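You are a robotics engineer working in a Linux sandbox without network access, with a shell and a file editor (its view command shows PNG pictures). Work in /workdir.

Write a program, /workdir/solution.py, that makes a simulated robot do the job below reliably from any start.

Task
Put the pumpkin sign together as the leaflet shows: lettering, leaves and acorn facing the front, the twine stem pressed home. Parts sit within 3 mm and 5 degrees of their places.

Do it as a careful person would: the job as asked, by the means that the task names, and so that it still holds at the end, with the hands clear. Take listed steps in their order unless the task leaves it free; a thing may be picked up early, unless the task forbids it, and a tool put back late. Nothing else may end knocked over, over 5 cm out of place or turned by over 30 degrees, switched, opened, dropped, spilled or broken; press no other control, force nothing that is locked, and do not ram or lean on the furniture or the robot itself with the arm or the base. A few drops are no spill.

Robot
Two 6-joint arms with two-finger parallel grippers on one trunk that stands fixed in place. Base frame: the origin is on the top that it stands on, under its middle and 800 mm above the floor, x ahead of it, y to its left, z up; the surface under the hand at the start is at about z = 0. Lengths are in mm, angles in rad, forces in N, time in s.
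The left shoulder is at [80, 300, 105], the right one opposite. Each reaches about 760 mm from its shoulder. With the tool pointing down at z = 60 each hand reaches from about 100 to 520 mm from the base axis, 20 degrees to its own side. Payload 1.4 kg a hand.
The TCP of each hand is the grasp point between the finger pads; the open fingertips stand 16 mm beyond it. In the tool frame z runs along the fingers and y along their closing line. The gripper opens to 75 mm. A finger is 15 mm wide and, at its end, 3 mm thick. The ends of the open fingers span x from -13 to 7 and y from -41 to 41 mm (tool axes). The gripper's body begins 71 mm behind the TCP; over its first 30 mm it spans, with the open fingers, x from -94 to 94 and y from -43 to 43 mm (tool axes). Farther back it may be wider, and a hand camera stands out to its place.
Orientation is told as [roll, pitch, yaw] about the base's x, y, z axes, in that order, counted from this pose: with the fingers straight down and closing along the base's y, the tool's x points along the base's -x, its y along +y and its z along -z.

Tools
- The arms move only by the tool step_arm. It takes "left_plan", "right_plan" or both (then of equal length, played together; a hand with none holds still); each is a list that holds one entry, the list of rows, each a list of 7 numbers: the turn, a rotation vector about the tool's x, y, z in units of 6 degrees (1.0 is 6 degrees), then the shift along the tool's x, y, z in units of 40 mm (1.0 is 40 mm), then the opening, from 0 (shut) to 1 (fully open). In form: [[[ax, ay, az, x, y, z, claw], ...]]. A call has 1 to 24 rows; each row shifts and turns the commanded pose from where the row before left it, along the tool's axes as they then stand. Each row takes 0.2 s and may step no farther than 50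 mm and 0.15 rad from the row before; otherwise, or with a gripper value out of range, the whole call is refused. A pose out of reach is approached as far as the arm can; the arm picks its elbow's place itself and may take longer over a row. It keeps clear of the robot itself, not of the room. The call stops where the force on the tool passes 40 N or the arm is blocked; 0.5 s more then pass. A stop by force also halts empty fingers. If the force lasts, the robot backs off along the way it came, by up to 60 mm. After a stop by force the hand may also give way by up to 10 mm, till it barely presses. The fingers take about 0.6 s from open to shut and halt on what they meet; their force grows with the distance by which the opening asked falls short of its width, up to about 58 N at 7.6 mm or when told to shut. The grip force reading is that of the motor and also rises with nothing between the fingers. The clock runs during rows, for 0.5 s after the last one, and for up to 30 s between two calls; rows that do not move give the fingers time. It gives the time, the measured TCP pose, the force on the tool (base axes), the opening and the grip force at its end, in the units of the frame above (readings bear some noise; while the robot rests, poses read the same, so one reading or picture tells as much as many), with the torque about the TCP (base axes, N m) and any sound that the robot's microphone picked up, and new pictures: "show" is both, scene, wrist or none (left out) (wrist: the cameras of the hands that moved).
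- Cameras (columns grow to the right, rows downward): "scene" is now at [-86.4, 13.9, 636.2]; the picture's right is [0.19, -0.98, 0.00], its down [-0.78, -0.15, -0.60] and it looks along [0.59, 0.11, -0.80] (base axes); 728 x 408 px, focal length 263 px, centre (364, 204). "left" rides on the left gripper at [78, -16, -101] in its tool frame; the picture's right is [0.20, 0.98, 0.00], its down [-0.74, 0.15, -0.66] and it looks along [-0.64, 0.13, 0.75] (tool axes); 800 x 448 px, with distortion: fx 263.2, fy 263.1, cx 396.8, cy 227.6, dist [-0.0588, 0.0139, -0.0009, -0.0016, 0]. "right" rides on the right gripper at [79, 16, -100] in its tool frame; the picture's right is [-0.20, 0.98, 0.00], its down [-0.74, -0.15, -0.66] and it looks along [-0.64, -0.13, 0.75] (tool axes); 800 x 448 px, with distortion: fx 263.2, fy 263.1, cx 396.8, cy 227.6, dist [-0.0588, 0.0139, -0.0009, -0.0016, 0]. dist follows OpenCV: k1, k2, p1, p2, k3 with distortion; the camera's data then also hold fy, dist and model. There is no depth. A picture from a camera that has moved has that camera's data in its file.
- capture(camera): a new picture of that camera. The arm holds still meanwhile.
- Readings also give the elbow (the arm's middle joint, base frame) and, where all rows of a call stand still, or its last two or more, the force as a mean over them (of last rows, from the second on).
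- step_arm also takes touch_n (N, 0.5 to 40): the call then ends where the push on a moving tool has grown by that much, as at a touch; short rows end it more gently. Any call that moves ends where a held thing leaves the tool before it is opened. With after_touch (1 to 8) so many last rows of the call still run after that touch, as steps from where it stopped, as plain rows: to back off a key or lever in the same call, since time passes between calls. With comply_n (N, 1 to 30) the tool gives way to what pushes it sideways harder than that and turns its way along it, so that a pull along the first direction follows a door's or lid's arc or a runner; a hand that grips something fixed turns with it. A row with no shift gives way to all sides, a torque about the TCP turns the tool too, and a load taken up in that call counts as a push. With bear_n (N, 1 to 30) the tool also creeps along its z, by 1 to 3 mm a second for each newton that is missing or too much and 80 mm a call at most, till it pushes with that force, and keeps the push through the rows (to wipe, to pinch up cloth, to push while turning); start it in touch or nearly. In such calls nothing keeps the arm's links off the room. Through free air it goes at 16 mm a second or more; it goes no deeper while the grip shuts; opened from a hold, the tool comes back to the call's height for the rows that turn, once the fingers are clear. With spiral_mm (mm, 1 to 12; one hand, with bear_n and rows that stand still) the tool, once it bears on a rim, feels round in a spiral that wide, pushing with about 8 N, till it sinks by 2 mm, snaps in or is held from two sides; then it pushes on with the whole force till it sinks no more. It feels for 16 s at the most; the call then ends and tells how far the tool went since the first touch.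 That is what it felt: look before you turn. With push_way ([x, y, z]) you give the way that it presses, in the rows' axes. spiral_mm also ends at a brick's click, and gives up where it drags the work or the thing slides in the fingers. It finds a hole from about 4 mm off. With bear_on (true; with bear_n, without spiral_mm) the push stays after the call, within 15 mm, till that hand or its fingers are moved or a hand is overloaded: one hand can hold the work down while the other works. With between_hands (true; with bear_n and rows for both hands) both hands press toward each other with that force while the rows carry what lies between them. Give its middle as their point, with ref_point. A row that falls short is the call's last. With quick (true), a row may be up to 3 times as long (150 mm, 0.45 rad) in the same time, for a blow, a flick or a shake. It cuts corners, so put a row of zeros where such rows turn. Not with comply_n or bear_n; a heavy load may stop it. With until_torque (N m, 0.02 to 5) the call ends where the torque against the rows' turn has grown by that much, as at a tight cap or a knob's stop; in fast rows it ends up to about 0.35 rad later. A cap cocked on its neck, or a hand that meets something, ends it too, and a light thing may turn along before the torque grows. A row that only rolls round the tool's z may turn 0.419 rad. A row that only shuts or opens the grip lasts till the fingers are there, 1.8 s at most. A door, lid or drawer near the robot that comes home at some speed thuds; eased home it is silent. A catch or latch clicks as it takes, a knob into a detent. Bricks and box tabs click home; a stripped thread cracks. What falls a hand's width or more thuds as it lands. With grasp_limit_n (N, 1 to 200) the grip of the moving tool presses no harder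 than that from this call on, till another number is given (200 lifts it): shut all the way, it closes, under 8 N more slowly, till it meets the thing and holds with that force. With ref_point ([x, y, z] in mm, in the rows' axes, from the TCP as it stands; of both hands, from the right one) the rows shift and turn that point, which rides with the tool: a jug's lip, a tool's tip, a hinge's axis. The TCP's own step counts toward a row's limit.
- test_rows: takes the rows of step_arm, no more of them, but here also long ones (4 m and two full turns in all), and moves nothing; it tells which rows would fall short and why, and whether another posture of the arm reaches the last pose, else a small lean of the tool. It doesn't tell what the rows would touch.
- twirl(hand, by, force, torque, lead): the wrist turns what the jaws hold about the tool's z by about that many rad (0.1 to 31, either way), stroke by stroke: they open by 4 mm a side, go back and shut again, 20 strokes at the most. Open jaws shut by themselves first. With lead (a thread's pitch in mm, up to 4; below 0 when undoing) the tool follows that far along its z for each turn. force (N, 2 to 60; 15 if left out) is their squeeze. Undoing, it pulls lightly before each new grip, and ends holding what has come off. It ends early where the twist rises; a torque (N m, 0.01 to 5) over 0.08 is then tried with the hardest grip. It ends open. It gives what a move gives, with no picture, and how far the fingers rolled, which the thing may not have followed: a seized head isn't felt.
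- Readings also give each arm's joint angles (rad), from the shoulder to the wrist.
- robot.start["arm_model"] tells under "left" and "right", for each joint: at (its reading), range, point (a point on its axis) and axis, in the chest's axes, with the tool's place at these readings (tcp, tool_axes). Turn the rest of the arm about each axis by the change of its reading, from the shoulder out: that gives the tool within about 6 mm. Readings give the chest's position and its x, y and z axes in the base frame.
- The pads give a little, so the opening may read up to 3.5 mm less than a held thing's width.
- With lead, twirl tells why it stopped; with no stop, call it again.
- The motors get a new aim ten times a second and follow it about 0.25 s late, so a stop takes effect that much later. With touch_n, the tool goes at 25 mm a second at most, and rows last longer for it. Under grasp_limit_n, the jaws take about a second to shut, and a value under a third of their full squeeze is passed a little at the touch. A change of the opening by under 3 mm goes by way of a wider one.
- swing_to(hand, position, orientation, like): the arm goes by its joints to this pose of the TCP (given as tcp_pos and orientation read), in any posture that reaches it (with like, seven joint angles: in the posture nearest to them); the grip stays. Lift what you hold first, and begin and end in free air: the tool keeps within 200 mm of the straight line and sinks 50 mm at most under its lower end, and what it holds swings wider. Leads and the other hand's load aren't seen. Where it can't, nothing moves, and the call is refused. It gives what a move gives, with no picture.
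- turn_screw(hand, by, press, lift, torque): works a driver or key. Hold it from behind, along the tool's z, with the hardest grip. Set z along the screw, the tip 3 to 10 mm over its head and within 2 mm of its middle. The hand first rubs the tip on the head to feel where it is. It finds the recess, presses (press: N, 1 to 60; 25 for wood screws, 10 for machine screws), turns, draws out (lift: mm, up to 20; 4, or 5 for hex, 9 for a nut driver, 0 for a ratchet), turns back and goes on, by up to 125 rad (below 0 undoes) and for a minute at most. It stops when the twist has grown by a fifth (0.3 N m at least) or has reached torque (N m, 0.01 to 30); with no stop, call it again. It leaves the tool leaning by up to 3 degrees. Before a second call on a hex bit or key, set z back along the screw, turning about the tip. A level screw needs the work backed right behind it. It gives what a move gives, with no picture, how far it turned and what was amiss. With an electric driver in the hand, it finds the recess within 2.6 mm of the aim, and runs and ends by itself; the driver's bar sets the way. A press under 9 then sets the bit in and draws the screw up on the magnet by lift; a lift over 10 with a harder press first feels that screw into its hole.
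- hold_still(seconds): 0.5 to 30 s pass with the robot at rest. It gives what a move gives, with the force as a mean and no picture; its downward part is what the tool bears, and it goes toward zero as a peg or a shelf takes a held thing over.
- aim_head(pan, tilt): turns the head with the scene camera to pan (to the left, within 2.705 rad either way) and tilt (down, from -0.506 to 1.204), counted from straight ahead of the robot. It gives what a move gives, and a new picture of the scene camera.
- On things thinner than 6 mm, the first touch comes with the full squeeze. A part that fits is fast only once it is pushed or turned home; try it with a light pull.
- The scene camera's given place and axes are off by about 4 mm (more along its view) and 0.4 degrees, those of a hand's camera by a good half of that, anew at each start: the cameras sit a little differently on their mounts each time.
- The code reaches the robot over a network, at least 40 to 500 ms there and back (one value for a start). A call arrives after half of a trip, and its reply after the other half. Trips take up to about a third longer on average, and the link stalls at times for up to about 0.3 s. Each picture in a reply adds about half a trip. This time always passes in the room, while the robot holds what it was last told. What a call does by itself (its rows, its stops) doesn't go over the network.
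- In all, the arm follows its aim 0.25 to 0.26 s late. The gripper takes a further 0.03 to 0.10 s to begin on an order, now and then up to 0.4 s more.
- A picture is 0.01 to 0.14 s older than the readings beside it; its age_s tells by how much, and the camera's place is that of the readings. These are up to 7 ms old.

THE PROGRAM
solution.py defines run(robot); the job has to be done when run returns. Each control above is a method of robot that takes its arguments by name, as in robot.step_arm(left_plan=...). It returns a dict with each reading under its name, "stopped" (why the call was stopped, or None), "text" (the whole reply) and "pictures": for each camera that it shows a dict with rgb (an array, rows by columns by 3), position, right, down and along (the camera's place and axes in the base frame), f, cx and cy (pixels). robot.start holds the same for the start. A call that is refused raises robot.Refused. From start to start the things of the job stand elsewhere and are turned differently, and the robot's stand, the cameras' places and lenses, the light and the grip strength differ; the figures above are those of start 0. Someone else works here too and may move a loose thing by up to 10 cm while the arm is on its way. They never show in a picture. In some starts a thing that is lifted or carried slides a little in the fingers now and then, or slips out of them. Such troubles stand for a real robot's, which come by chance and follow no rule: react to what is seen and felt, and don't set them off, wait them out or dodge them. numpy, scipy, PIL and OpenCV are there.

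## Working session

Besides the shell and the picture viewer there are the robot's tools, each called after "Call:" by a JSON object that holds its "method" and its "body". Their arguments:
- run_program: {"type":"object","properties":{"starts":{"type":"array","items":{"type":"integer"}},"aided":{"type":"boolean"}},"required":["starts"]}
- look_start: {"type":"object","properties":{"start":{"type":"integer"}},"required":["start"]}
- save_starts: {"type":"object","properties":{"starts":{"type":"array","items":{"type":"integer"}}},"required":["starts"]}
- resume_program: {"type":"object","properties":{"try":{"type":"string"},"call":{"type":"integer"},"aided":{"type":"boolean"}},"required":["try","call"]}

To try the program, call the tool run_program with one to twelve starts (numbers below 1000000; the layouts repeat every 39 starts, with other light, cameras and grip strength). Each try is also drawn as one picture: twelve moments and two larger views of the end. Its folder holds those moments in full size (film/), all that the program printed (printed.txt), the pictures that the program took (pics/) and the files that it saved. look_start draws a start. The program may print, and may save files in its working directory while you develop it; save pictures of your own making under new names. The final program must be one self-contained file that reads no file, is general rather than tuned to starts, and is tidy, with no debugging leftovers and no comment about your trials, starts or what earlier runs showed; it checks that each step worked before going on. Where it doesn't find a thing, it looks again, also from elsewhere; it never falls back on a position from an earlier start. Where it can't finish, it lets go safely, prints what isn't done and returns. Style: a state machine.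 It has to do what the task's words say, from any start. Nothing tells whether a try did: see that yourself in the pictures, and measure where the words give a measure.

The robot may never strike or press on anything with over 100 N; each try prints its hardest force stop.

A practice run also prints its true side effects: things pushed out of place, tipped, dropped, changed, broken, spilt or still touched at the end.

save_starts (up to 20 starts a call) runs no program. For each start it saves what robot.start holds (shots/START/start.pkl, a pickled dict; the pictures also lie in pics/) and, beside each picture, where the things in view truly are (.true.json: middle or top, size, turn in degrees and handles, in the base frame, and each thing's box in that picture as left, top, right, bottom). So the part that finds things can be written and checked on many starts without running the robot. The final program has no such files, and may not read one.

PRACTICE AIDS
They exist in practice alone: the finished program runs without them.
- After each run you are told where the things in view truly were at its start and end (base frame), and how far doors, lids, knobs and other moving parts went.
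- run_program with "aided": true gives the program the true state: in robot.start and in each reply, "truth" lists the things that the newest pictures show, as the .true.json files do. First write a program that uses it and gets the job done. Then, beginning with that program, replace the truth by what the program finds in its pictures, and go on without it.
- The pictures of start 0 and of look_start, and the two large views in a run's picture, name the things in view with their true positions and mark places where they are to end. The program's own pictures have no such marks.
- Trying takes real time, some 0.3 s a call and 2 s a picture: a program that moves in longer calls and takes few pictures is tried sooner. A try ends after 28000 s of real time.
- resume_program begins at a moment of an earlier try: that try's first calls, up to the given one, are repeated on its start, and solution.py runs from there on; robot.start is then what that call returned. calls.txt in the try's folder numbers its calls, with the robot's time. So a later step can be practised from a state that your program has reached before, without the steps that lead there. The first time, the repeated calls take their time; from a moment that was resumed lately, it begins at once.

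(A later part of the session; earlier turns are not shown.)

```bash
cd /workdir && cat dev/final.py; grep -n "#" solution.py | cut -c1-160
```

```text
import glob,re,ast,sys
text=''.join(open(f).read() for f in sorted(glob.glob('/workdir/src/*.py')))
text=''.join(l for l in text.splitlines(True) if not re.match(r'\s*(log|checkpoint)\(',l))
ast.parse(text); open(sys.argv[1],'w').write(text)
19:# ---------------------------------------------------------------- geometry
205:# ---------------------------------------------------------------- meshes
287:# ---------------------------------------------------------------- the kit and the gripper
397:# Balls (x, y, z, radius) that cover a finger, and the rest of the hand.
462:# ---------------------------------------------------------------- what is known, and how well
585:# ---------------------------------------------------------------- seeing
589:# Redness and blueness against the table's, how far they may stray, and the range of brightness.
590:# Cream comes twice, as it looks browner in the shade.
963:# ---------------------------------------------------------------- the arms
975:    # How far the joints may be from their readings (rad): for good, and changing with the posture.
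977:    # How far the motors give way under a torque, and how far the joints do unknown to the motors (rad per N mm).
1170:# ---------------------------------------------------------------- keeping clear
1222:            [(-160, -45, 0), (35, 45, 800)],                        # the head's post
1223:            [(back, -2000, 0), (2000, 2000, 2000)],                 # glassware, wall and shelves
1224:            [(170, left, 0), (back, 3000, 115)],                    # the crates beyond the rest
1384:# ---------------------------------------------------------------- ways to hold things
1438:# The grasps by which a part can be put in its place, and others that only serve to pick it up.
1573:# ---------------------------------------------------------------- looking about
1725:# ---------------------------------------------------------------- handling
2024:# ---------------------------------------------------------------- the job
2063:    # ------------------------------------------------------------ where the parts belong
2135:    # ------------------------------------------------------------ the states
```

Call:
{"method": "run_program", "body": {"starts": [1000,1004,1007,1011,1015,1018,1022,1025,1029,1032,1035,1037]}}

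```text
start 1000: the program ran to its end; ended at 820 s after 539 calls; force stops 0; side effects: none; picture: runs/029_start1000/film.png
truly, at the start (base frame, mm): slotted sign foot middle [309.0, -160.0, 16.0], turned -7.0 degrees; pumpkin-shaped sign board middle [352.0, 57.0, 87.0], turned -111.0 degrees; acorn spray middle [545.0, -426.0, 16.0], turned 21.0 degrees; leaf spray middle [247.0, -371.0, 51.0], turned -97.0 degrees; twine stem middle [464.0, -331.0, 10.0], turned -102.0 degrees; mini pumpkin middle [330.0, 345.0, 36.0], turned -5.0 degrees; fabric maple leaf middle [265.0, -563.0, 0.0], its own corners [[306.0, -549.0, 0.0], [228.0, -539.0, 0.0], [219.0, -583.0, 0.0], [304.0, -594.0, 0.0]], 100% lying open; tall foam gourd middle [320.0, 417.0, 75.0], turned -76.0 degrees; mini pumpkin middle [267.0, 330.0, 36.0], turned 118.0 degrees; wooden crate middle [300.0, 410.0, 55.0], turned 0.0 degrees; fabric maple leaf middle [332.0, -651.0, 0.0], its own corners [[334.0, -695.0, 0.0], [366.0, -622.0, 0.0], [326.0, -601.0, 0.0], [292.0, -680.0, 0.0]], 100% lying open; mini pumpkin middle [540.0, 345.0, 36.0], turned 141.0 degrees; wooden crate middle [510.0, 410.0, 55.0], turned 0.0 degrees; tall foam gourd middle [530.0, 417.0, 75.0], turned 134.0 degrees; fabric maple leaf middle [259.0, -758.0, 0.0], its own corners [[302.0, -759.0, 0.0], [233.0, -722.0, 0.0], [209.0, -760.0, 0.0], [285.0, -800.0, 0.0]], 100% lying open; tall foam gourd middle [490.0, 492.0, 76.0], turned 39.0 degrees
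truly, at the end (base frame, mm): slotted sign foot middle [193.0, 4.0, 16.0], turned 90.0 degrees; pumpkin-shaped sign board middle [193.0, 4.0, 92.0], turned -90.0 degrees; acorn spray middle [185.0, 60.0, 198.0], turned -90.0 degrees; leaf spray middle [193.0, -52.0, 198.0], turned -91.0 degrees; twine stem middle [193.0, 4.0, 178.0], turned 14.0 degrees; tall foam gourd middle [320.0, 417.0, 75.0], turned -76.0 degrees; wooden crate middle [300.0, 410.0, 55.0], turned 0.0 degrees; mini pumpkin middle [267.0, 330.0, 36.0], turned 118.0 degrees; sign trimmings board middle [307.0, -378.0, 13.0], turned -97.0 degrees; mini pumpkin middle [330.0, 345.0, 36.0], turned -5.0 degrees; fabric maple leaf middle [265.0, -563.0, 0.0], its own corners [[306.0, -549.0, 0.0], [228.0, -539.0, 0.0], [219.0, -583.0, 0.0], [304.0, -594.0, 0.0]], 100% lying open; tall foam gourd middle [490.0, 492.0, 76.0], turned 39.0 degrees; fabric maple leaf middle [402.0, -552.0, 0.0], its own corners [[419.0, -592.0, 0.0], [423.0, -514.0, 0.0], [379.0, -508.0, 0.0], [374.0, -593.0, 0.0]], 100% lying open; mini pumpkin middle [477.0, 330.0, 36.0], turned -47.0 degrees; tall foam gourd middle [530.0, 417.0, 75.0], turned 134.0 degrees; wooden crate middle [510.0, 410.0, 55.0], turned 0.0 degrees
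truly, parts that move: right bench drawer slides from 0 (shut) to 360 (open) mm: 0 at the start, 0 to 0 on the way, 0 at the end; middle bench drawer slides from 0 (shut) to 360 (open) mm: 0 at the start, 0 to 0 on the way, 0 at the end; lantern door turns from 0 (shut) to 120 (open) degrees: 0 at the start, 0 to 0 on the way, 0 at the end
The sign is put together.

start 1004: the program ran to its end; ended at 753 s after 492 calls; force stops 0; side effects: none; picture: runs/029_start1004/film.png
truly, at the start (base frame, mm): slotted sign foot middle [233.0, 141.0, 16.0], turned 147.0 degrees; pumpkin-shaped sign board middle [324.0, 376.0, 87.0], turned -71.0 degrees; acorn spray middle [429.0, -195.0, 11.0], turned 39.0 degrees; leaf spray middle [263.0, -121.0, 51.0], turned -60.0 degrees; twine stem middle [359.0, 78.0, 11.0], turned -121.0 degrees; fabric maple leaf middle [402.0, -302.0, 0.0], its own corners [[419.0, -342.0, 0.0], [423.0, -264.0, 0.0], [379.0, -258.0, 0.0], [374.0, -343.0, 0.0]], 100% lying open; sign rest middle [324.0, 376.0, 14.0], turned -71.0 degrees; fabric maple leaf middle [517.0, -335.0, 0.0], its own corners [[538.0, -374.0, 0.0], [535.0, -295.0, 0.0], [490.0, -294.0, 0.0], [493.0, -379.0, 0.0]], 100% lying open; fabric maple leaf middle [332.0, -401.0, 0.0], its own corners [[334.0, -445.0, 0.0], [366.0, -372.0, 0.0], [326.0, -351.0, 0.0], [292.0, -430.0, 0.0]], 100% lying open; fabric maple leaf middle [265.0, -313.0, 0.0], its own corners [[306.0, -299.0, 0.0], [228.0, -289.0, 0.0], [219.0, -333.0, 0.0], [304.0, -344.0, 0.0]], 100% lying open; fabric maple leaf middle [447.0, -437.0, 0.0], its own corners [[452.0, -481.0, 0.0], [479.0, -407.0, 0.0], [438.0, -388.0, 0.0], [408.0, -468.0, 0.0]], 100% lying open; sign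 trimmings board middle [315.0, -92.0, 13.0], turned -60.0 degrees; large pine cone middle [625.0, -284.0, 31.0], turned 0.0 degrees; fabric maple leaf middle [565.0, -469.0, 0.0], its own corners [[532.0, -440.0, 0.0], [562.0, -513.0, 0.0], [605.0, -498.0, 0.0], [572.0, -419.0, 0.0]], 100% lying open; sign leaflet middle [582.0, 91.0, 133.0], turned -89.0 degrees; fabric maple leaf middle [259.0, -508.0, 0.0], its own corners [[302.0, -509.0, 0.0], [233.0, -472.0, 0.0], [209.0, -510.0, 0.0], [285.0, -550.0, 0.0]], 100% lying open
truly, at the end (base frame, mm): slotted sign foot middle [129.0, 9.0, 16.0], turned 90.0 degrees; pumpkin-shaped sign board middle [129.0, 10.0, 92.0], turned -90.0 degrees; acorn spray middle [121.0, 65.0, 198.0], turned -90.0 degrees; leaf spray middle [129.0, -46.0, 198.0], turned -91.0 degrees; twine stem middle [129.0, 10.0, 178.0], turned -46.0 degrees; sign rest middle [324.0, 376.0, 14.0], turned -71.0 degrees; fabric maple leaf middle [259.0, -508.0, 0.0], its own corners [[302.0, -509.0, 0.0], [233.0, -472.0, 0.0], [209.0, -510.0, 0.0], [285.0, -550.0, 0.0]], 100% lying open; fabric maple leaf middle [332.0, -401.0, 0.0], its own corners [[334.0, -445.0, 0.0], [366.0, -372.0, 0.0], [326.0, -351.0, 0.0], [292.0, -430.0, 0.0]], 100% lying open; fabric maple leaf middle [265.0, -313.0, 0.0], its own corners [[306.0, -299.0, 0.0], [228.0, -289.0, 0.0], [219.0, -333.0, 0.0], [304.0, -344.0, 0.0]], 100% lying open; mini pumpkin middle [330.0, 595.0, 36.0], turned -5.0 degrees; tall foam gourd middle [320.0, 667.0, 75.0], turned -76.0 degrees; wooden crate middle [300.0, 660.0, 55.0], turned 0.0 degrees; fabric maple leaf middle [402.0, -302.0, 0.0], its own corners [[419.0, -342.0, 0.0], [423.0, -264.0, 0.0], [379.0, -258.0, 0.0], [374.0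, -343.0, 0.0]], 100% lying open; fabric maple leaf middle [447.0, -437.0, 0.0], its own corners [[452.0, -481.0, 0.0], [479.0, -407.0, 0.0], [438.0, -388.0, 0.0], [408.0, -468.0, 0.0]], 100% lying open
truly, parts that move: right bench drawer slides from 0 (shut) to 360 (open) mm: 0 at the start, 0 to 0 on the way, 0 at the end; middle bench drawer slides from 0 (shut) to 360 (open) mm: 0 at the start, 0 to 0 on the way, 0 at the end; lantern door turns from 0 (shut) to 120 (open) degrees: 0 at the start, 0 to 0 on the way, 0 at the end
the stem is not where it was
The sign is put together.

start 1007: the program ran to its end; ended at 819 s after 574 calls; force stops 0; side effects: none; picture: runs/029_start1007/film.png
truly, at the start (base frame, mm): slotted sign foot middle [210.0, 12.0, 16.0], turned 94.0 degrees; pumpkin-shaped sign board middle [338.0, 204.0, 87.0], turned -86.0 degrees; acorn spray middle [547.0, -382.0, 16.0], turned 43.0 degrees; leaf spray middle [258.0, -270.0, 51.0], turned -63.0 degrees; twine stem middle [412.0, -139.0, 10.0], turned -67.0 degrees; sign trimmings board middle [311.0, -243.0, 13.0], turned -63.0 degrees; sign rest middle [338.0, 204.0, 14.0], turned -86.0 degrees; mini pumpkin middle [330.0, 445.0, 36.0], turned -5.0 degrees; fabric maple leaf middle [402.0, -452.0, 0.0], its own corners [[419.0, -492.0, 0.0], [423.0, -414.0, 0.0], [379.0, -408.0, 0.0], [374.0, -493.0, 0.0]], 100% lying open; mini pumpkin middle [267.0, 430.0, 36.0], turned 118.0 degrees; mini pumpkin middle [540.0, 445.0, 36.0], turned 141.0 degrees; tall foam gourd middle [320.0, 517.0, 75.0], turned -76.0 degrees; wooden crate middle [300.0, 510.0, 55.0], turned 0.0 degrees; fabric maple leaf middle [265.0, -463.0, 0.0], its own corners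 [[306.0, -449.0, 0.0], [228.0, -439.0, 0.0], [219.0, -483.0, 0.0], [304.0, -494.0, 0.0]], 100% lying open; wooden crate middle [510.0, 510.0, 55.0], turned 0.0 degrees; fabric maple leaf middle [517.0, -485.0, 0.0], its own corners [[538.0, -524.0, 0.0], [535.0, -445.0, 0.0], [490.0, -444.0, 0.0], [493.0, -529.0, 0.0]], 100% lying open
truly, at the end (base frame, mm): slotted sign foot middle [219.0, -1.0, 16.0], turned 90.0 degrees; pumpkin-shaped sign board middle [219.0, -1.0, 92.0], turned -90.0 degrees; acorn spray middle [212.0, 55.0, 198.0], turned -91.0 degrees; leaf spray middle [219.0, -57.0, 198.0], turned -90.0 degrees; twine stem middle [219.0, -1.0, 178.0], turned 142.0 degrees; tall foam gourd middle [320.0, 517.0, 75.0], turned -76.0 degrees; mini pumpkin middle [267.0, 430.0, 36.0], turned 118.0 degrees; wooden crate middle [300.0, 510.0, 55.0], turned 0.0 degrees; mini pumpkin middle [330.0, 445.0, 36.0], turned -5.0 degrees; fabric maple leaf middle [265.0, -463.0, 0.0], its own corners [[306.0, -449.0, 0.0], [228.0, -439.0, 0.0], [219.0, -483.0, 0.0], [304.0, -494.0, 0.0]], 100% lying open; sign trimmings board middle [311.0, -243.0, 13.0], turned -63.0 degrees; fabric maple leaf middle [332.0, -551.0, 0.0], its own corners [[334.0, -595.0, 0.0], [366.0, -522.0, 0.0], [326.0, -501.0, 0.0], [292.0, -580.0, 0.0]], 100% lying open; fabric maple leaf middle [402.0, -452.0, 0.0], its own corners [[419.0, -492.0, 0.0], [423.0, -414.0, 0.0], [379.0, -408.0, 0.0], [374.0, -493.0, 0.0]], 100% lying open; mini pumpkin middle [477.0, 430.0, 36.0], turned -47.0 degrees; sign rest middle [338.0, 204.0, 14.0], turned -86.0 degrees; tall foam gourd middle [490.0, 592.0, 76.0], turned 39.0 degrees
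truly, parts that move: lantern door turns from 0 (shut) to 120 (open) degrees: 0 at the start, 0 to 0 on the way, 0 at the end
the left arm finds no free way
The sign is put together.

start 1011: the program ran to its end; ended at 838 s after 497 calls; force stops 0; side effects: none; picture: runs/029_start1011/film.png
truly, at the start (base frame, mm): slotted sign foot middle [338.0, 255.0, 16.0], turned -27.0 degrees; pumpkin-shaped sign board middle [308.0, 476.0, 87.0], turned -97.0 degrees; acorn spray middle [496.0, -96.0, 16.0], turned -20.0 degrees; leaf spray middle [248.0, 25.0, 51.0], turned -76.0 degrees; twine stem middle [341.0, 104.0, 39.0], turned 14.0 degrees; fabric maple leaf middle [447.0, -337.0, 0.0], its own corners [[452.0, -381.0, 0.0], [479.0, -307.0, 0.0], [438.0, -288.0, 0.0], [408.0, -368.0, 0.0]], 100% lying open; fabric maple leaf middle [332.0, -301.0, 0.0], its own corners [[334.0, -345.0, 0.0], [366.0, -272.0, 0.0], [326.0, -251.0, 0.0], [292.0, -330.0, 0.0]], 100% lying open; fabric maple leaf middle [402.0, -202.0, 0.0], its own corners [[419.0, -242.0, 0.0], [423.0, -164.0, 0.0], [379.0, -158.0, 0.0], [374.0, -243.0, 0.0]], 100% lying open; fabric maple leaf middle [517.0, -235.0, 0.0], its own corners [[538.0, -274.0, 0.0], [535.0, -195.0, 0.0], [490.0, -194.0, 0.0], [493.0, -279.0, 0.0]], 100% lying open; fabric maple leaf middle [265.0, -213.0, 0.0], its own corners [[306.0, -199.0, 0.0], [228.0, -189.0, 0.0], [219.0, -233.0, 0.0], [304.0, -244.0, 0.0]], 100% lying open; sign leaflet middle [579.0, 206.0, 133.0], turned -88.0 degrees; fabric maple leaf middle [259.0, -408.0, 0.0], its own corners [[302.0, -409.0, 0.0], [233.0, -372.0, 0.0], [209.0, -410.0, 0.0], [285.0, -450.0, 0.0]], 100% lying open; fabric maple leaf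 middle [565.0, -369.0, 0.0], its own corners [[532.0, -340.0, 0.0], [562.0, -413.0, 0.0], [605.0, -398.0, 0.0], [572.0, -319.0, 0.0]], 100% lying open; sign rest middle [308.0, 477.0, 14.0], turned -97.0 degrees; large pine cone middle [625.0, -184.0, 31.0], turned 0.0 degrees; large pine cone middle [655.0, -350.0, 35.0], turned 140.0 degrees
truly, at the end (base frame, mm): slotted sign foot middle [128.0, -3.0, 16.0], turned -90.0 degrees; pumpkin-shaped sign board middle [128.0, -3.0, 92.0], turned -90.0 degrees; acorn spray middle [121.0, 53.0, 198.0], turned -91.0 degrees; leaf spray middle [128.0, -59.0, 198.0], turned -90.0 degrees; twine stem middle [128.0, -3.0, 178.0], turned -30.0 degrees; fabric maple leaf middle [259.0, -408.0, 0.0], its own corners [[302.0, -409.0, 0.0], [233.0, -372.0, 0.0], [209.0, -410.0, 0.0], [285.0, -450.0, 0.0]], 100% lying open; sign rest middle [308.0, 477.0, 14.0], turned -97.0 degrees; fabric maple leaf middle [332.0, -301.0, 0.0], its own corners [[334.0, -345.0, 0.0], [366.0, -272.0, 0.0], [326.0, -251.0, 0.0], [292.0, -330.0, 0.0]], 100% lying open; fabric maple leaf middle [265.0, -213.0, 0.0], its own corners [[306.0, -199.0, 0.0], [228.0, -189.0, 0.0], [219.0, -233.0, 0.0], [304.0, -244.0, 0.0]], 100% lying open; fabric maple leaf middle [447.0, -337.0, 0.0], its own corners [[452.0, -381.0, 0.0], [479.0, -307.0, 0.0], [438.0, -288.0, 0.0], [408.0, -368.0, 0.0]], 100% lying open
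truly, parts that move: middle bench drawer slides from 0 (shut) to 360 (open) mm: 0 at the start, 0 to 0 on the way, 0 at the end; lantern door turns from 0 (shut) to 120 (open) degrees: 0 at the start, 0 to 0 on the way, 0 at the end; right bench drawer slides from 0 (shut) to 360 (open) mm: 0 at the start, 0 to 0 on the way, 0 at the end
the foot has moved
The sign is put together.

start 1015: the program ran to its end; ended at 888 s after 512 calls; force stops 0; side effects: none; picture: runs/029_start1015/film.png
truly, at the start (base frame, mm): slotted sign foot middle [261.0, -110.0, 16.0], turned -165.0 degrees; pumpkin-shaped sign board middle [352.0, 117.0, 87.0], turned -118.0 degrees; acorn spray middle [459.0, -180.0, 11.0], turned 61.0 degrees; leaf spray middle [254.0, -368.0, 51.0], turned -80.0 degrees; twine stem middle [352.0, -295.0, 39.0], turned 10.0 degrees; mini pumpkin middle [330.0, 345.0, 36.0], turned -5.0 degrees; mini pumpkin middle [477.0, 330.0, 36.0], turned -47.0 degrees; sign trimmings board middle [313.0, -358.0, 13.0], turned -80.0 degrees; tall foam gourd middle [320.0, 417.0, 75.0], turned -76.0 degrees; mini pumpkin middle [267.0, 330.0, 36.0], turned 118.0 degrees; wooden crate middle [300.0, 410.0, 55.0], turned 0.0 degrees; mini pumpkin middle [540.0, 345.0, 36.0], turned 141.0 degrees; wooden crate middle [510.0, 410.0, 55.0], turned 0.0 degrees; tall foam gourd middle [530.0, 417.0, 75.0], turned 134.0 degrees; sign rest middle [352.0, 117.0, 14.0], turned -118.0 degrees; tall foam gourd middle [490.0, 492.0, 76.0], turned 39.0 degrees
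truly, at the end (base frame, mm): slotted sign foot middle [179.0, -2.0, 16.0], turned -90.0 degrees; pumpkin-shaped sign board middle [179.0, -3.0, 92.0], turned -90.0 degrees; acorn spray middle [171.0, 53.0, 198.0], turned -90.0 degrees; leaf spray middle [179.0, -58.0, 198.0], turned -90.0 degrees; twine stem middle [179.0, -3.0, 178.0], turned 100.0 degrees; tall foam gourd middle [320.0, 417.0, 75.0], turned -76.0 degrees; wooden crate middle [300.0, 410.0, 55.0], turned 0.0 degrees; mini pumpkin middle [267.0, 330.0, 36.0], turned 118.0 degrees; mini pumpkin middle [330.0, 345.0, 36.0], turned -5.0 degrees; sign trimmings board middle [313.0, -358.0, 13.0], turned -80.0 degrees; fabric maple leaf middle [265.0, -563.0, 0.0], its own corners [[306.0, -549.0, 0.0], [228.0, -539.0, 0.0], [219.0, -583.0, 0.0], [304.0, -594.0, 0.0]], 100% lying open; tall foam gourd middle [490.0, 492.0, 76.0], turned 39.0 degrees; tall foam gourd middle [530.0, 417.0, 75.0], turned 134.0 degrees; wooden crate middle [510.0, 410.0, 55.0], turned 0.0 degrees; fabric maple leaf middle [402.0, -552.0, 0.0], its own corners [[419.0, -592.0, 0.0], [423.0, -514.0, 0.0], [379.0, -508.0, 0.0], [374.0, -593.0, 0.0]], 100% lying open; fabric maple leaf middle [332.0, -651.0, 0.0], its own corners [[334.0, -695.0, 0.0], [366.0, -622.0, 0.0], [326.0, -601.0, 0.0], [292.0, -680.0, 0.0]], 100% lying open
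truly, parts that move: middle bench drawer slides from 0 (shut) to 360 (open) mm: 0 at the start, 0 to 0 on the way, 0 at the end; lantern door turns from 0 (shut) to 120 (open) degrees: 0 at the start, 0 to 0 on the way, 0 at the end
The sign is put together.

start 1018: the program ran to its end; ended at 752 s after 482 calls; force stops 0; side effects: none; picture: runs/029_start1018/film.png
truly, at the start (base frame, mm): slotted sign foot middle [378.0, 12.0, 16.0], turned 66.0 degrees; pumpkin-shaped sign board middle [374.0, 244.0, 87.0], turned -97.0 degrees; acorn spray middle [154.0, -121.0, 16.0], turned -72.0 degrees; leaf spray middle [295.0, -261.0, 51.0], turned -80.0 degrees; twine stem middle [394.0, -188.0, 39.0], turned 10.0 degrees; sign trimmings board middle [354.0, -251.0, 13.0], turned -80.0 degrees; mini pumpkin middle [267.0, 480.0, 36.0], turned 118.0 degrees; fabric maple leaf middle [402.0, -402.0, 0.0], its own corners [[419.0, -442.0, 0.0], [423.0, -364.0, 0.0], [379.0, -358.0, 0.0], [374.0, -443.0, 0.0]], 100% lying open; mini pumpkin middle [330.0, 495.0, 36.0], turned -5.0 degrees; sign rest middle [374.0, 244.0, 14.0], turned -97.0 degrees; wooden crate middle [300.0, 560.0, 55.0], turned 0.0 degrees; tall foam gourd middle [320.0, 567.0, 75.0], turned -76.0 degrees; fabric maple leaf middle [265.0, -413.0, 0.0], its own corners [[306.0, -399.0, 0.0], [228.0, -389.0, 0.0], [219.0, -433.0, 0.0], [304.0, -444.0, 0.0]], 100% lying open; fabric maple leaf middle [517.0, -435.0, 0.0], its own corners [[538.0, -474.0, 0.0], [535.0, -395.0, 0.0], [490.0, -394.0, 0.0], [493.0, -479.0, 0.0]], 100% lying open; mini pumpkin middle [477.0, 480.0, 36.0], turned -47.0 degrees; fabric maple leaf middle [332.0, -501.0, 0.0], its own corners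 [[334.0, -545.0, 0.0], [366.0, -472.0, 0.0], [326.0, -451.0, 0.0], [292.0, -530.0, 0.0]], 100% lying open
truly, at the end (base frame, mm): slotted sign foot middle [243.0, -4.0, 16.0], turned -90.0 degrees; pumpkin-shaped sign board middle [243.0, -5.0, 92.0], turned -90.0 degrees; acorn spray middle [235.0, 51.0, 198.0], turned -90.0 degrees; leaf spray middle [243.0, -60.0, 198.0], turned -90.0 degrees; twine stem middle [243.0, -4.0, 178.0], turned 46.0 degrees; mini pumpkin middle [267.0, 480.0, 36.0], turned 118.0 degrees; tall foam gourd middle [320.0, 567.0, 75.0], turned -76.0 degrees; mini pumpkin middle [330.0, 495.0, 36.0], turned -5.0 degrees; wooden crate middle [300.0, 560.0, 55.0], turned 0.0 degrees; fabric maple leaf middle [265.0, -413.0, 0.0], its own corners [[306.0, -399.0, 0.0], [228.0, -389.0, 0.0], [219.0, -433.0, 0.0], [304.0, -444.0, 0.0]], 100% lying open; fabric maple leaf middle [332.0, -501.0, 0.0], its own corners [[334.0, -545.0, 0.0], [366.0, -472.0, 0.0], [326.0, -451.0, 0.0], [292.0, -530.0, 0.0]], 100% lying open; fabric maple leaf middle [402.0, -402.0, 0.0], its own corners [[419.0, -442.0, 0.0], [423.0, -364.0, 0.0], [379.0, -358.0, 0.0], [374.0, -443.0, 0.0]], 100% lying open; sign trimmings board middle [354.0, -251.0, 13.0], turned -80.0 degrees; sign rest middle [374.0, 244.0, 14.0], turned -97.0 degrees; fabric maple leaf middle [259.0, -608.0, 0.0], its own corners [[302.0, -609.0, 0.0], [233.0, -572.0, 0.0], [209.0, -610.0, 0.0], [285.0, -650.0, 0.0]], 100% lying open; fabric maple leaf middle [447.0, -537.0, 0.0], its own corners [[452.0, -581.0, 0.0], [479.0, -507.0, 0.0], [438.0, -488.0, 0.0], [408.0, -568.0, 0.0]], 100% lying open
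truly, parts that move: lantern door turns from 0 (shut) to 120 (open) degrees: 0 at the start, 0 to 0 on the way, 0 at the end; middle bench drawer slides from 0 (shut) to 360 (open) mm: 0 at the start, 0 to 0 on the way, 0 at the end
The sign is put together.

start 1022: the program ran to its end; ended at 949 s after 519 calls; force stops 0; side effects: none; picture: runs/029_start1022/film.png
truly, at the start (base frame, mm): slotted sign foot middle [206.0, -10.0, 16.0], turned 177.0 degrees; pumpkin-shaped sign board middle [322.0, 208.0, 87.0], turned -116.0 degrees; acorn spray middle [314.0, -357.0, 16.0], turned 1.0 degrees; leaf spray middle [281.0, -229.0, 51.0], turned -66.0 degrees; twine stem middle [450.0, -79.0, 10.0], turned -77.0 degrees; sign trimmings board middle [336.0, -205.0, 13.0], turned -66.0 degrees; sign rest middle [322.0, 209.0, 14.0], turned -116.0 degrees; fabric maple leaf middle [402.0, -402.0, 0.0], its own corners [[419.0, -442.0, 0.0], [423.0, -364.0, 0.0], [379.0, -358.0, 0.0], [374.0, -443.0, 0.0]], 100% lying open; mini pumpkin middle [477.0, 480.0, 36.0], turned -47.0 degrees; fabric maple leaf middle [265.0, -413.0, 0.0], its own corners [[306.0, -399.0, 0.0], [228.0, -389.0, 0.0], [219.0, -433.0, 0.0], [304.0, -444.0, 0.0]], 100% lying open; fabric maple leaf middle [517.0, -435.0, 0.0], its own corners [[538.0, -474.0, 0.0], [535.0, -395.0, 0.0], [490.0, -394.0, 0.0], [493.0, -479.0, 0.0]], 100% lying open; fabric maple leaf middle [332.0, -501.0, 0.0], its own corners [[334.0, -545.0, 0.0], [366.0, -472.0, 0.0], [326.0, -451.0, 0.0], [292.0, -530.0, 0.0]], 100% lying open; mini pumpkin middle [540.0, 495.0, 36.0], turned 141.0 degrees; large pine cone middle [625.0, -384.0, 31.0], turned 0.0 degrees; fabric maple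 leaf middle [447.0, -537.0, 0.0], its own corners [[452.0, -581.0, 0.0], [479.0, -507.0, 0.0], [438.0, -488.0, 0.0], [408.0, -568.0, 0.0]], 100% lying open; tall foam gourd middle [320.0, 567.0, 75.0], turned -76.0 degrees
truly, at the end (base frame, mm): slotted sign foot middle [229.0, 0.0, 16.0], turned 90.0 degrees; pumpkin-shaped sign board middle [229.0, 0.0, 92.0], turned -90.0 degrees; acorn spray middle [221.0, 55.0, 198.0], turned -90.0 degrees; leaf spray middle [228.0, -56.0, 198.0], turned -90.0 degrees; twine stem middle [229.0, 0.0, 178.0], turned -14.0 degrees; mini pumpkin middle [267.0, 480.0, 36.0], turned 118.0 degrees; tall foam gourd middle [320.0, 567.0, 75.0], turned -76.0 degrees; mini pumpkin middle [330.0, 495.0, 36.0], turned -5.0 degrees; fabric maple leaf middle [265.0, -413.0, 0.0], its own corners [[306.0, -399.0, 0.0], [228.0, -389.0, 0.0], [219.0, -433.0, 0.0], [304.0, -444.0, 0.0]], 100% lying open; wooden crate middle [300.0, 560.0, 55.0], turned 0.0 degrees; fabric maple leaf middle [332.0, -501.0, 0.0], its own corners [[334.0, -545.0, 0.0], [366.0, -472.0, 0.0], [326.0, -451.0, 0.0], [292.0, -530.0, 0.0]], 100% lying open; fabric maple leaf middle [402.0, -402.0, 0.0], its own corners [[419.0, -442.0, 0.0], [423.0, -364.0, 0.0], [379.0, -358.0, 0.0], [374.0, -443.0, 0.0]], 100% lying open; fabric maple leaf middle [259.0, -608.0, 0.0], its own corners [[302.0, -609.0, 0.0], [233.0, -572.0, 0.0], [209.0, -610.0, 0.0], [285.0, -650.0, 0.0]], 100% lying open; sign rest middle [323.0, 209.0, 14.0], turned -116.0 degrees; sign trimmings board middle [336.0, -205.0, 13.0], turned -66.0 degrees; mini pumpkin middle [477.0, 480.0, 36.0], turned -47.0 degrees
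truly, parts that move: middle bench drawer slides from 0 (shut) to 360 (open) mm: 0 at the start, 0 to 0 on the way, 0 at the end; lantern door turns from 0 (shut) to 120 (open) degrees: 0 at the start, 0 to 0 on the way, 0 at the end; right bench drawer slides from 0 (shut) to 360 (open) mm: 0 at the start, 0 to 0 on the way, 0 at the end
The sign is put together.

start 1025: the program ran to its end; ended at 779 s after 489 calls; force stops 0; side effects: none; picture: runs/029_start1025/film.png
truly, at the start (base frame, mm): slotted sign foot middle [289.0, -39.0, 16.0], turned -174.0 degrees; pumpkin-shaped sign board middle [301.0, 206.0, 87.0], turned -121.0 degrees; acorn spray middle [261.0, -108.0, 14.0], turned 179.0 degrees; leaf spray middle [290.0, -309.0, 51.0], turned -84.0 degrees; twine stem middle [394.0, -242.0, 39.0], turned 6.0 degrees; sign trimmings board middle [350.0, -303.0, 13.0], turned -84.0 degrees; sign rest middle [301.0, 207.0, 14.0], turned -121.0 degrees; mini pumpkin middle [330.0, 445.0, 36.0], turned -5.0 degrees; fabric maple leaf middle [402.0, -452.0, 0.0], its own corners [[419.0, -492.0, 0.0], [423.0, -414.0, 0.0], [379.0, -408.0, 0.0], [374.0, -493.0, 0.0]], 100% lying open; mini pumpkin middle [267.0, 430.0, 36.0], turned 118.0 degrees; mini pumpkin middle [540.0, 445.0, 36.0], turned 141.0 degrees; tall foam gourd middle [320.0, 517.0, 75.0], turned -76.0 degrees; wooden crate middle [300.0, 510.0, 55.0], turned 0.0 degrees; fabric maple leaf middle [265.0, -463.0, 0.0], its own corners [[306.0, -449.0, 0.0], [228.0, -439.0, 0.0], [219.0, -483.0, 0.0], [304.0, -494.0, 0.0]], 100% lying open; fabric maple leaf middle [517.0, -485.0, 0.0], its own corners [[538.0, -524.0, 0.0], [535.0, -445.0, 0.0], [490.0, -444.0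, 0.0], [493.0, -529.0, 0.0]], 100% lying open; wooden crate middle [510.0, 510.0, 55.0], turned 0.0 degrees
truly, at the end (base frame, mm): slotted sign foot middle [160.0, -3.0, 16.0], turned 91.0 degrees; pumpkin-shaped sign board middle [160.0, -3.0, 92.0], turned -90.0 degrees; acorn spray middle [152.0, 52.0, 198.0], turned -90.0 degrees; leaf spray middle [159.0, -59.0, 198.0], turned -90.0 degrees; twine stem middle [160.0, -3.0, 178.0], turned 154.0 degrees; tall foam gourd middle [320.0, 517.0, 75.0], turned -76.0 degrees; mini pumpkin middle [267.0, 430.0, 36.0], turned 118.0 degrees; wooden crate middle [300.0, 510.0, 55.0], turned 0.0 degrees; mini pumpkin middle [330.0, 445.0, 36.0], turned -5.0 degrees; fabric maple leaf middle [265.0, -463.0, 0.0], its own corners [[306.0, -449.0, 0.0], [228.0, -439.0, 0.0], [219.0, -483.0, 0.0], [304.0, -494.0, 0.0]], 100% lying open; sign trimmings board middle [350.0, -303.0, 13.0], turned -84.0 degrees; fabric maple leaf middle [332.0, -551.0, 0.0], its own corners [[334.0, -595.0, 0.0], [366.0, -522.0, 0.0], [326.0, -501.0, 0.0], [292.0, -580.0, 0.0]], 100% lying open; fabric maple leaf middle [402.0, -452.0, 0.0], its own corners [[419.0, -492.0, 0.0], [423.0, -414.0, 0.0], [379.0, -408.0, 0.0], [374.0, -493.0, 0.0]], 100% lying open; sign rest middle [301.0, 207.0, 14.0], turned -121.0 degrees; mini pumpkin middle [477.0, 430.0, 36.0], turned -47.0 degrees; fabric maple leaf middle [259.0, -658.0, 0.0], its own corners [[302.0, -659.0, 0.0], [233.0, -622.0, 0.0], [209.0, -660.0, 0.0], [285.0, -700.0, 0.0]], 100% lying open
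truly, parts that move: middle bench drawer slides from 0 (shut) to 360 (open) mm: 0 at the start, 0 to 0 on the way, 0 at the end; lantern door turns from 0 (shut) to 120 (open) degrees: 0 at the start, 0 to 0 on the way, 0 at the end
the foot has moved
The sign is put together.

start 1029: the program ran to its end; ended at 910 s after 545 calls; force stops 0; side effects: none; picture: runs/029_start1029/film.png
truly, at the start (base frame, mm): slotted sign foot middle [235.0, 8.0, 16.0], turned 178.0 degrees; pumpkin-shaped sign board middle [317.0, 234.0, 87.0], turned -103.0 degrees; acorn spray middle [238.0, -121.0, 16.0], turned 34.0 degrees; leaf spray middle [274.0, -253.0, 51.0], turned -94.0 degrees; twine stem middle [497.0, -205.0, 10.0], turned -95.0 degrees; sign trimmings board middle [334.0, -258.0, 13.0], turned -94.0 degrees; sign rest middle [317.0, 234.0, 14.0], turned -103.0 degrees; mini pumpkin middle [330.0, 445.0, 36.0], turned -5.0 degrees; fabric maple leaf middle [402.0, -452.0, 0.0], its own corners [[419.0, -492.0, 0.0], [423.0, -414.0, 0.0], [379.0, -408.0, 0.0], [374.0, -493.0, 0.0]], 100% lying open; mini pumpkin middle [267.0, 430.0, 36.0], turned 118.0 degrees; mini pumpkin middle [540.0, 445.0, 36.0], turned 141.0 degrees; tall foam gourd middle [320.0, 517.0, 75.0], turned -76.0 degrees; fabric maple leaf middle [265.0, -463.0, 0.0], its own corners [[306.0, -449.0, 0.0], [228.0, -439.0, 0.0], [219.0, -483.0, 0.0], [304.0, -494.0, 0.0]], 100% lying open; wooden crate middle [300.0, 510.0, 55.0], turned 0.0 degrees; fabric maple leaf middle [517.0, -485.0, 0.0], its own corners [[538.0, -524.0, 0.0], [535.0, -445.0, 0.0], [490.0, -444.0, 0.0], [493.0, -529.0, 0.0]], 100% lying open; wooden crate middle [510.0, 510.0, 55.0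], turned 0.0 degrees
truly, at the end (base frame, mm): slotted sign foot middle [219.0, 20.0, 16.0], turned 90.0 degrees; pumpkin-shaped sign board middle [219.0, 19.0, 92.0], turned -90.0 degrees; acorn spray middle [212.0, 75.0, 198.0], turned -90.0 degrees; leaf spray middle [219.0, -36.0, 198.0], turned -90.0 degrees; twine stem middle [219.0, 20.0, 178.0], turned -98.0 degrees; tall foam gourd middle [320.0, 517.0, 75.0], turned -76.0 degrees; mini pumpkin middle [267.0, 430.0, 36.0], turned 118.0 degrees; wooden crate middle [300.0, 510.0, 55.0], turned 0.0 degrees; mini pumpkin middle [330.0, 445.0, 36.0], turned -5.0 degrees; fabric maple leaf middle [265.0, -463.0, 0.0], its own corners [[306.0, -449.0, 0.0], [228.0, -439.0, 0.0], [219.0, -483.0, 0.0], [304.0, -494.0, 0.0]], 100% lying open; sign rest middle [317.0, 234.0, 14.0], turned -103.0 degrees; fabric maple leaf middle [332.0, -551.0, 0.0], its own corners [[334.0, -595.0, 0.0], [366.0, -522.0, 0.0], [326.0, -501.0, 0.0], [292.0, -580.0, 0.0]], 100% lying open; sign trimmings board middle [334.0, -258.0, 13.0], turned -94.0 degrees; fabric maple leaf middle [402.0, -452.0, 0.0], its own corners [[419.0, -492.0, 0.0], [423.0, -414.0, 0.0], [379.0, -408.0, 0.0], [374.0, -493.0, 0.0]], 100% lying open; mini pumpkin middle [477.0, 430.0, 36.0], turned -47.0 degrees; tall foam gourd middle [490.0, 592.0, 76.0], turned 39.0 degrees
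truly, parts that move: lantern door turns from 0 (shut) to 120 (open) degrees: 0 at the start, 0 to 0 on the way, 0 at the end; middle bench drawer slides from 0 (shut) to 360 (open) mm: 0 at the start, 0 to 0 on the way, 0 at the end
The sign is put together.

start 1032: the program ran to its end; ended at 791 s after 547 calls; force stops 0; side effects: none; picture: runs/029_start1032/film.png
truly, at the start (base frame, mm): slotted sign foot middle [278.0, -9.0, 16.0], turned 172.0 degrees; pumpkin-shaped sign board middle [367.0, 233.0, 87.0], turned -110.0 degrees; acorn spray middle [497.0, -333.0, 13.0], turned -125.0 degrees; leaf spray middle [293.0, -218.0, 51.0], turned -94.0 degrees; twine stem middle [406.0, -171.0, 39.0], turned -4.0 degrees; sign rest middle [367.0, 233.0, 14.0], turned -110.0 degrees; sign trimmings board middle [353.0, -222.0, 13.0], turned -94.0 degrees; fabric maple leaf middle [402.0, -402.0, 0.0], its own corners [[419.0, -442.0, 0.0], [423.0, -364.0, 0.0], [379.0, -358.0, 0.0], [374.0, -443.0, 0.0]], 100% lying open; mini pumpkin middle [477.0, 480.0, 36.0], turned -47.0 degrees; fabric maple leaf middle [265.0, -413.0, 0.0], its own corners [[306.0, -399.0, 0.0], [228.0, -389.0, 0.0], [219.0, -433.0, 0.0], [304.0, -444.0, 0.0]], 100% lying open; fabric maple leaf middle [517.0, -435.0, 0.0], its own corners [[538.0, -474.0, 0.0], [535.0, -395.0, 0.0], [490.0, -394.0, 0.0], [493.0, -479.0, 0.0]], 100% lying open; fabric maple leaf middle [332.0, -501.0, 0.0], its own corners [[334.0, -545.0, 0.0], [366.0, -472.0, 0.0], [326.0, -451.0, 0.0], [292.0, -530.0, 0.0]], 100% lying open; mini pumpkin middle [540.0, 495.0, 36.0], turned 141.0 degrees; large pine cone middle [625.0, -384.0, 31.0], turned 0.0 degrees; fabric maple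 leaf middle [447.0, -537.0, 0.0], its own corners [[452.0, -581.0, 0.0], [479.0, -507.0, 0.0], [438.0, -488.0, 0.0], [408.0, -568.0, 0.0]], 100% lying open; tall foam gourd middle [320.0, 567.0, 75.0], turned -76.0 degrees
truly, at the end (base frame, mm): slotted sign foot middle [240.0, -2.0, 16.0], turned 90.0 degrees; pumpkin-shaped sign board middle [240.0, -2.0, 92.0], turned -90.0 degrees; acorn spray middle [231.0, 54.0, 198.0], turned -90.0 degrees; leaf spray middle [240.0, -57.0, 198.0], turned -90.0 degrees; twine stem middle [240.0, -2.0, 178.0], turned -35.0 degrees; mini pumpkin middle [267.0, 480.0, 36.0], turned 118.0 degrees; tall foam gourd middle [320.0, 567.0, 75.0], turned -76.0 degrees; fabric maple leaf middle [265.0, -413.0, 0.0], its own corners [[306.0, -399.0, 0.0], [228.0, -389.0, 0.0], [219.0, -433.0, 0.0], [304.0, -444.0, 0.0]], 100% lying open; mini pumpkin middle [330.0, 495.0, 36.0], turned -5.0 degrees; wooden crate middle [300.0, 560.0, 55.0], turned 0.0 degrees; fabric maple leaf middle [332.0, -501.0, 0.0], its own corners [[334.0, -545.0, 0.0], [366.0, -472.0, 0.0], [326.0, -451.0, 0.0], [292.0, -530.0, 0.0]], 100% lying open; fabric maple leaf middle [402.0, -402.0, 0.0], its own corners [[419.0, -442.0, 0.0], [423.0, -364.0, 0.0], [379.0, -358.0, 0.0], [374.0, -443.0, 0.0]], 100% lying open; fabric maple leaf middle [259.0, -608.0, 0.0], its own corners [[302.0, -609.0, 0.0], [233.0, -572.0, 0.0], [209.0, -610.0, 0.0], [285.0, -650.0, 0.0]], 100% lying open; sign trimmings board middle [353.0, -222.0, 13.0], turned -94.0 degrees; sign rest middle [367.0, 233.0, 14.0], turned -110.0 degrees; fabric maple leaf middle [447.0, -537.0, 0.0], its own corners [[452.0, -581.0, 0.0], [479.0, -507.0, 0.0], [438.0, -488.0, 0.0], [408.0, -568.0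, 0.0]], 100% lying open
truly, parts that move: middle bench drawer slides from 0 (shut) to 360 (open) mm: 0 at the start, 0 to 0 on the way, 0 at the end; lantern door turns from 0 (shut) to 120 (open) degrees: 0 at the start, 0 to 0 on the way, 0 at the end
the right hand has not caught the acorn spray
the right hand does not get to the acorn spray
The sign is put together.

start 1035: the program ran to its end; ended at 1227 s after 628 calls; force stops 0; side effects: none; picture: runs/029_start1035/film.png
truly, at the start (base frame, mm): slotted sign foot middle [267.0, 204.0, 16.0], turned -135.0 degrees; pumpkin-shaped sign board middle [307.0, 465.0, 87.0], turned -86.0 degrees; acorn spray middle [188.0, 19.0, 16.0], turned -115.0 degrees; leaf spray middle [293.0, 3.0, 51.0], turned -98.0 degrees; twine stem middle [421.0, 126.0, 11.0], turned -13.0 degrees; fabric maple leaf middle [447.0, -337.0, 0.0], its own corners [[452.0, -381.0, 0.0], [479.0, -307.0, 0.0], [438.0, -288.0, 0.0], [408.0, -368.0, 0.0]], 100% lying open; fabric maple leaf middle [332.0, -301.0, 0.0], its own corners [[334.0, -345.0, 0.0], [366.0, -272.0, 0.0], [326.0, -251.0, 0.0], [292.0, -330.0, 0.0]], 100% lying open; fabric maple leaf middle [402.0, -202.0, 0.0], its own corners [[419.0, -242.0, 0.0], [423.0, -164.0, 0.0], [379.0, -158.0, 0.0], [374.0, -243.0, 0.0]], 100% lying open; fabric maple leaf middle [517.0, -235.0, 0.0], its own corners [[538.0, -274.0, 0.0], [535.0, -195.0, 0.0], [490.0, -194.0, 0.0], [493.0, -279.0, 0.0]], 100% lying open; fabric maple leaf middle [265.0, -213.0, 0.0], its own corners [[306.0, -199.0, 0.0], [228.0, -189.0, 0.0], [219.0, -233.0, 0.0], [304.0, -244.0, 0.0]], 100% lying open; sign leaflet middle [578.0, 181.0, 133.0], turned -89.0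 degrees; sign rest middle [307.0, 465.0, 14.0], turned -86.0 degrees; fabric maple leaf middle [259.0, -408.0, 0.0], its own corners [[302.0, -409.0, 0.0], [233.0, -372.0, 0.0], [209.0, -410.0, 0.0], [285.0, -450.0, 0.0]], 100% lying open; fabric maple leaf middle [565.0, -369.0, 0.0], its own corners [[532.0, -340.0, 0.0], [562.0, -413.0, 0.0], [605.0, -398.0, 0.0], [572.0, -319.0, 0.0]], 100% lying open; large pine cone middle [625.0, -184.0, 31.0], turned 0.0 degrees; large pine cone middle [655.0, -350.0, 35.0], turned 140.0 degrees
truly, at the end (base frame, mm): slotted sign foot middle [161.0, 70.0, 16.0], turned -90.0 degrees; pumpkin-shaped sign board middle [161.0, 70.0, 92.0], turned -90.0 degrees; acorn spray middle [154.0, 126.0, 198.0], turned -91.0 degrees; leaf spray middle [161.0, 15.0, 198.0], turned -90.0 degrees; twine stem middle [161.0, 70.0, 178.0], turned -68.0 degrees; sign rest middle [307.0, 465.0, 14.0], turned -86.0 degrees; fabric maple leaf middle [259.0, -408.0, 0.0], its own corners [[302.0, -409.0, 0.0], [233.0, -372.0, 0.0], [209.0, -410.0, 0.0], [285.0, -450.0, 0.0]], 100% lying open; fabric maple leaf middle [332.0, -301.0, 0.0], its own corners [[334.0, -345.0, 0.0], [366.0, -272.0, 0.0], [326.0, -251.0, 0.0], [292.0, -330.0, 0.0]], 100% lying open; fabric maple leaf middle [265.0, -213.0, 0.0], its own corners [[306.0, -199.0, 0.0], [228.0, -189.0, 0.0], [219.0, -233.0, 0.0], [304.0, -244.0, 0.0]], 100% lying open; fabric maple leaf middle [447.0, -337.0, 0.0], its own corners [[452.0, -381.0, 0.0], [479.0, -307.0, 0.0], [438.0, -288.0, 0.0], [408.0, -368.0, 0.0]], 100% lying open; mini pumpkin middle [330.0, 695.0, 36.0], turned -5.0 degrees; fabric maple leaf middle [402.0, -202.0, 0.0], its own corners [[419.0, -242.0, 0.0],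 [423.0, -164.0, 0.0], [379.0, -158.0, 0.0], [374.0, -243.0, 0.0]], 100% lying open
truly, parts that move: middle bench drawer slides from 0 (shut) to 360 (open) mm: 0 at the start, 0 to 0 on the way, 0 at the end; lantern door turns from 0 (shut) to 120 (open) degrees: 0 at the start, 0 to 0 on the way, 0 at the end
the right arm was stopped: out of reach
the acorn spray is not where it was
The sign is put together.

start 1037: the program ran to its end; ended at 640 s after 431 calls; force stops 0; side effects: none; picture: runs/029_start1037/film.png
truly, at the start (base frame, mm): slotted sign foot middle [210.0, -189.0, 16.0], turned -4.0 degrees; pumpkin-shaped sign board middle [291.0, 8.0, 87.0], turned -125.0 degrees; acorn spray middle [341.0, -272.0, 16.0], turned -129.0 degrees; twine stem middle [331.0, -381.0, 39.0], turned 1.0 degrees; mini pumpkin middle [427.0, 280.0, 36.0], turned -47.0 degrees; wooden crate middle [460.0, 360.0, 55.0], turned 0.0 degrees; tall foam gourd middle [480.0, 367.0, 75.0], turned 134.0 degrees; mini pumpkin middle [490.0, 295.0, 36.0], turned 141.0 degrees; mini pumpkin middle [280.0, 295.0, 36.0], turned -5.0 degrees; tall foam gourd middle [270.0, 367.0, 75.0], turned -76.0 degrees; tall foam gourd middle [440.0, 442.0, 76.0], turned 39.0 degrees; sign leaflet middle [523.0, -164.0, 133.0], turned -92.0 degrees; wooden crate middle [250.0, 360.0, 55.0], turned 0.0 degrees; mini pumpkin middle [217.0, 280.0, 36.0], turned 118.0 degrees; sign trimmings board middle [282.0, -437.0, 13.0], turned -89.0 degrees; short battery candle middle [610.0, 230.0, 50.0], turned 0.0 degrees
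truly, at the end (base frame, mm): slotted sign foot middle [131.0, -42.0, 16.0], turned 90.0 degrees; pumpkin-shaped sign board middle [131.0, -42.0, 92.0], turned -90.0 degrees; acorn spray middle [123.0, 14.0, 198.0], turned -90.0 degrees; leaf spray middle [131.0, -98.0, 198.0], turned -90.0 degrees; twine stem middle [131.0, -42.0, 178.0], turned 152.0 degrees; tall foam gourd middle [270.0, 367.0, 75.0], turned -76.0 degrees; wooden crate middle [250.0, 360.0, 55.0], turned 0.0 degrees; mini pumpkin middle [280.0, 295.0, 36.0], turned -5.0 degrees; sign trimmings board middle [282.0, -437.0, 13.0], turned -89.0 degrees; mini pumpkin middle [217.0, 280.0, 36.0], turned 118.0 degrees; tall foam gourd middle [440.0, 442.0, 76.0], turned 39.0 degrees; tall foam gourd middle [480.0, 367.0, 75.0], turned 134.0 degrees; wooden crate middle [460.0, 360.0, 55.0], turned 0.0 degrees; fabric maple leaf middle [215.0, -613.0, 0.0], its own corners [[256.0, -599.0, 0.0], [178.0, -589.0, 0.0], [169.0, -633.0, 0.0], [254.0, -644.0, 0.0]], 100% lying open; fabric maple leaf middle [352.0, -602.0, 0.0], its own corners [[369.0, -642.0, 0.0], [373.0, -564.0, 0.0], [329.0, -558.0, 0.0], [324.0, -643.0, 0.0]], 100% lying open; mini pumpkin middle [490.0, 295.0, 36.0], turned 141.0 degrees
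truly, parts that move: lantern door turns from 0 (shut) to 120 (open) degrees: 0 at the start, 0 to 0 on the way, 0 at the end
The sign is put together.
```

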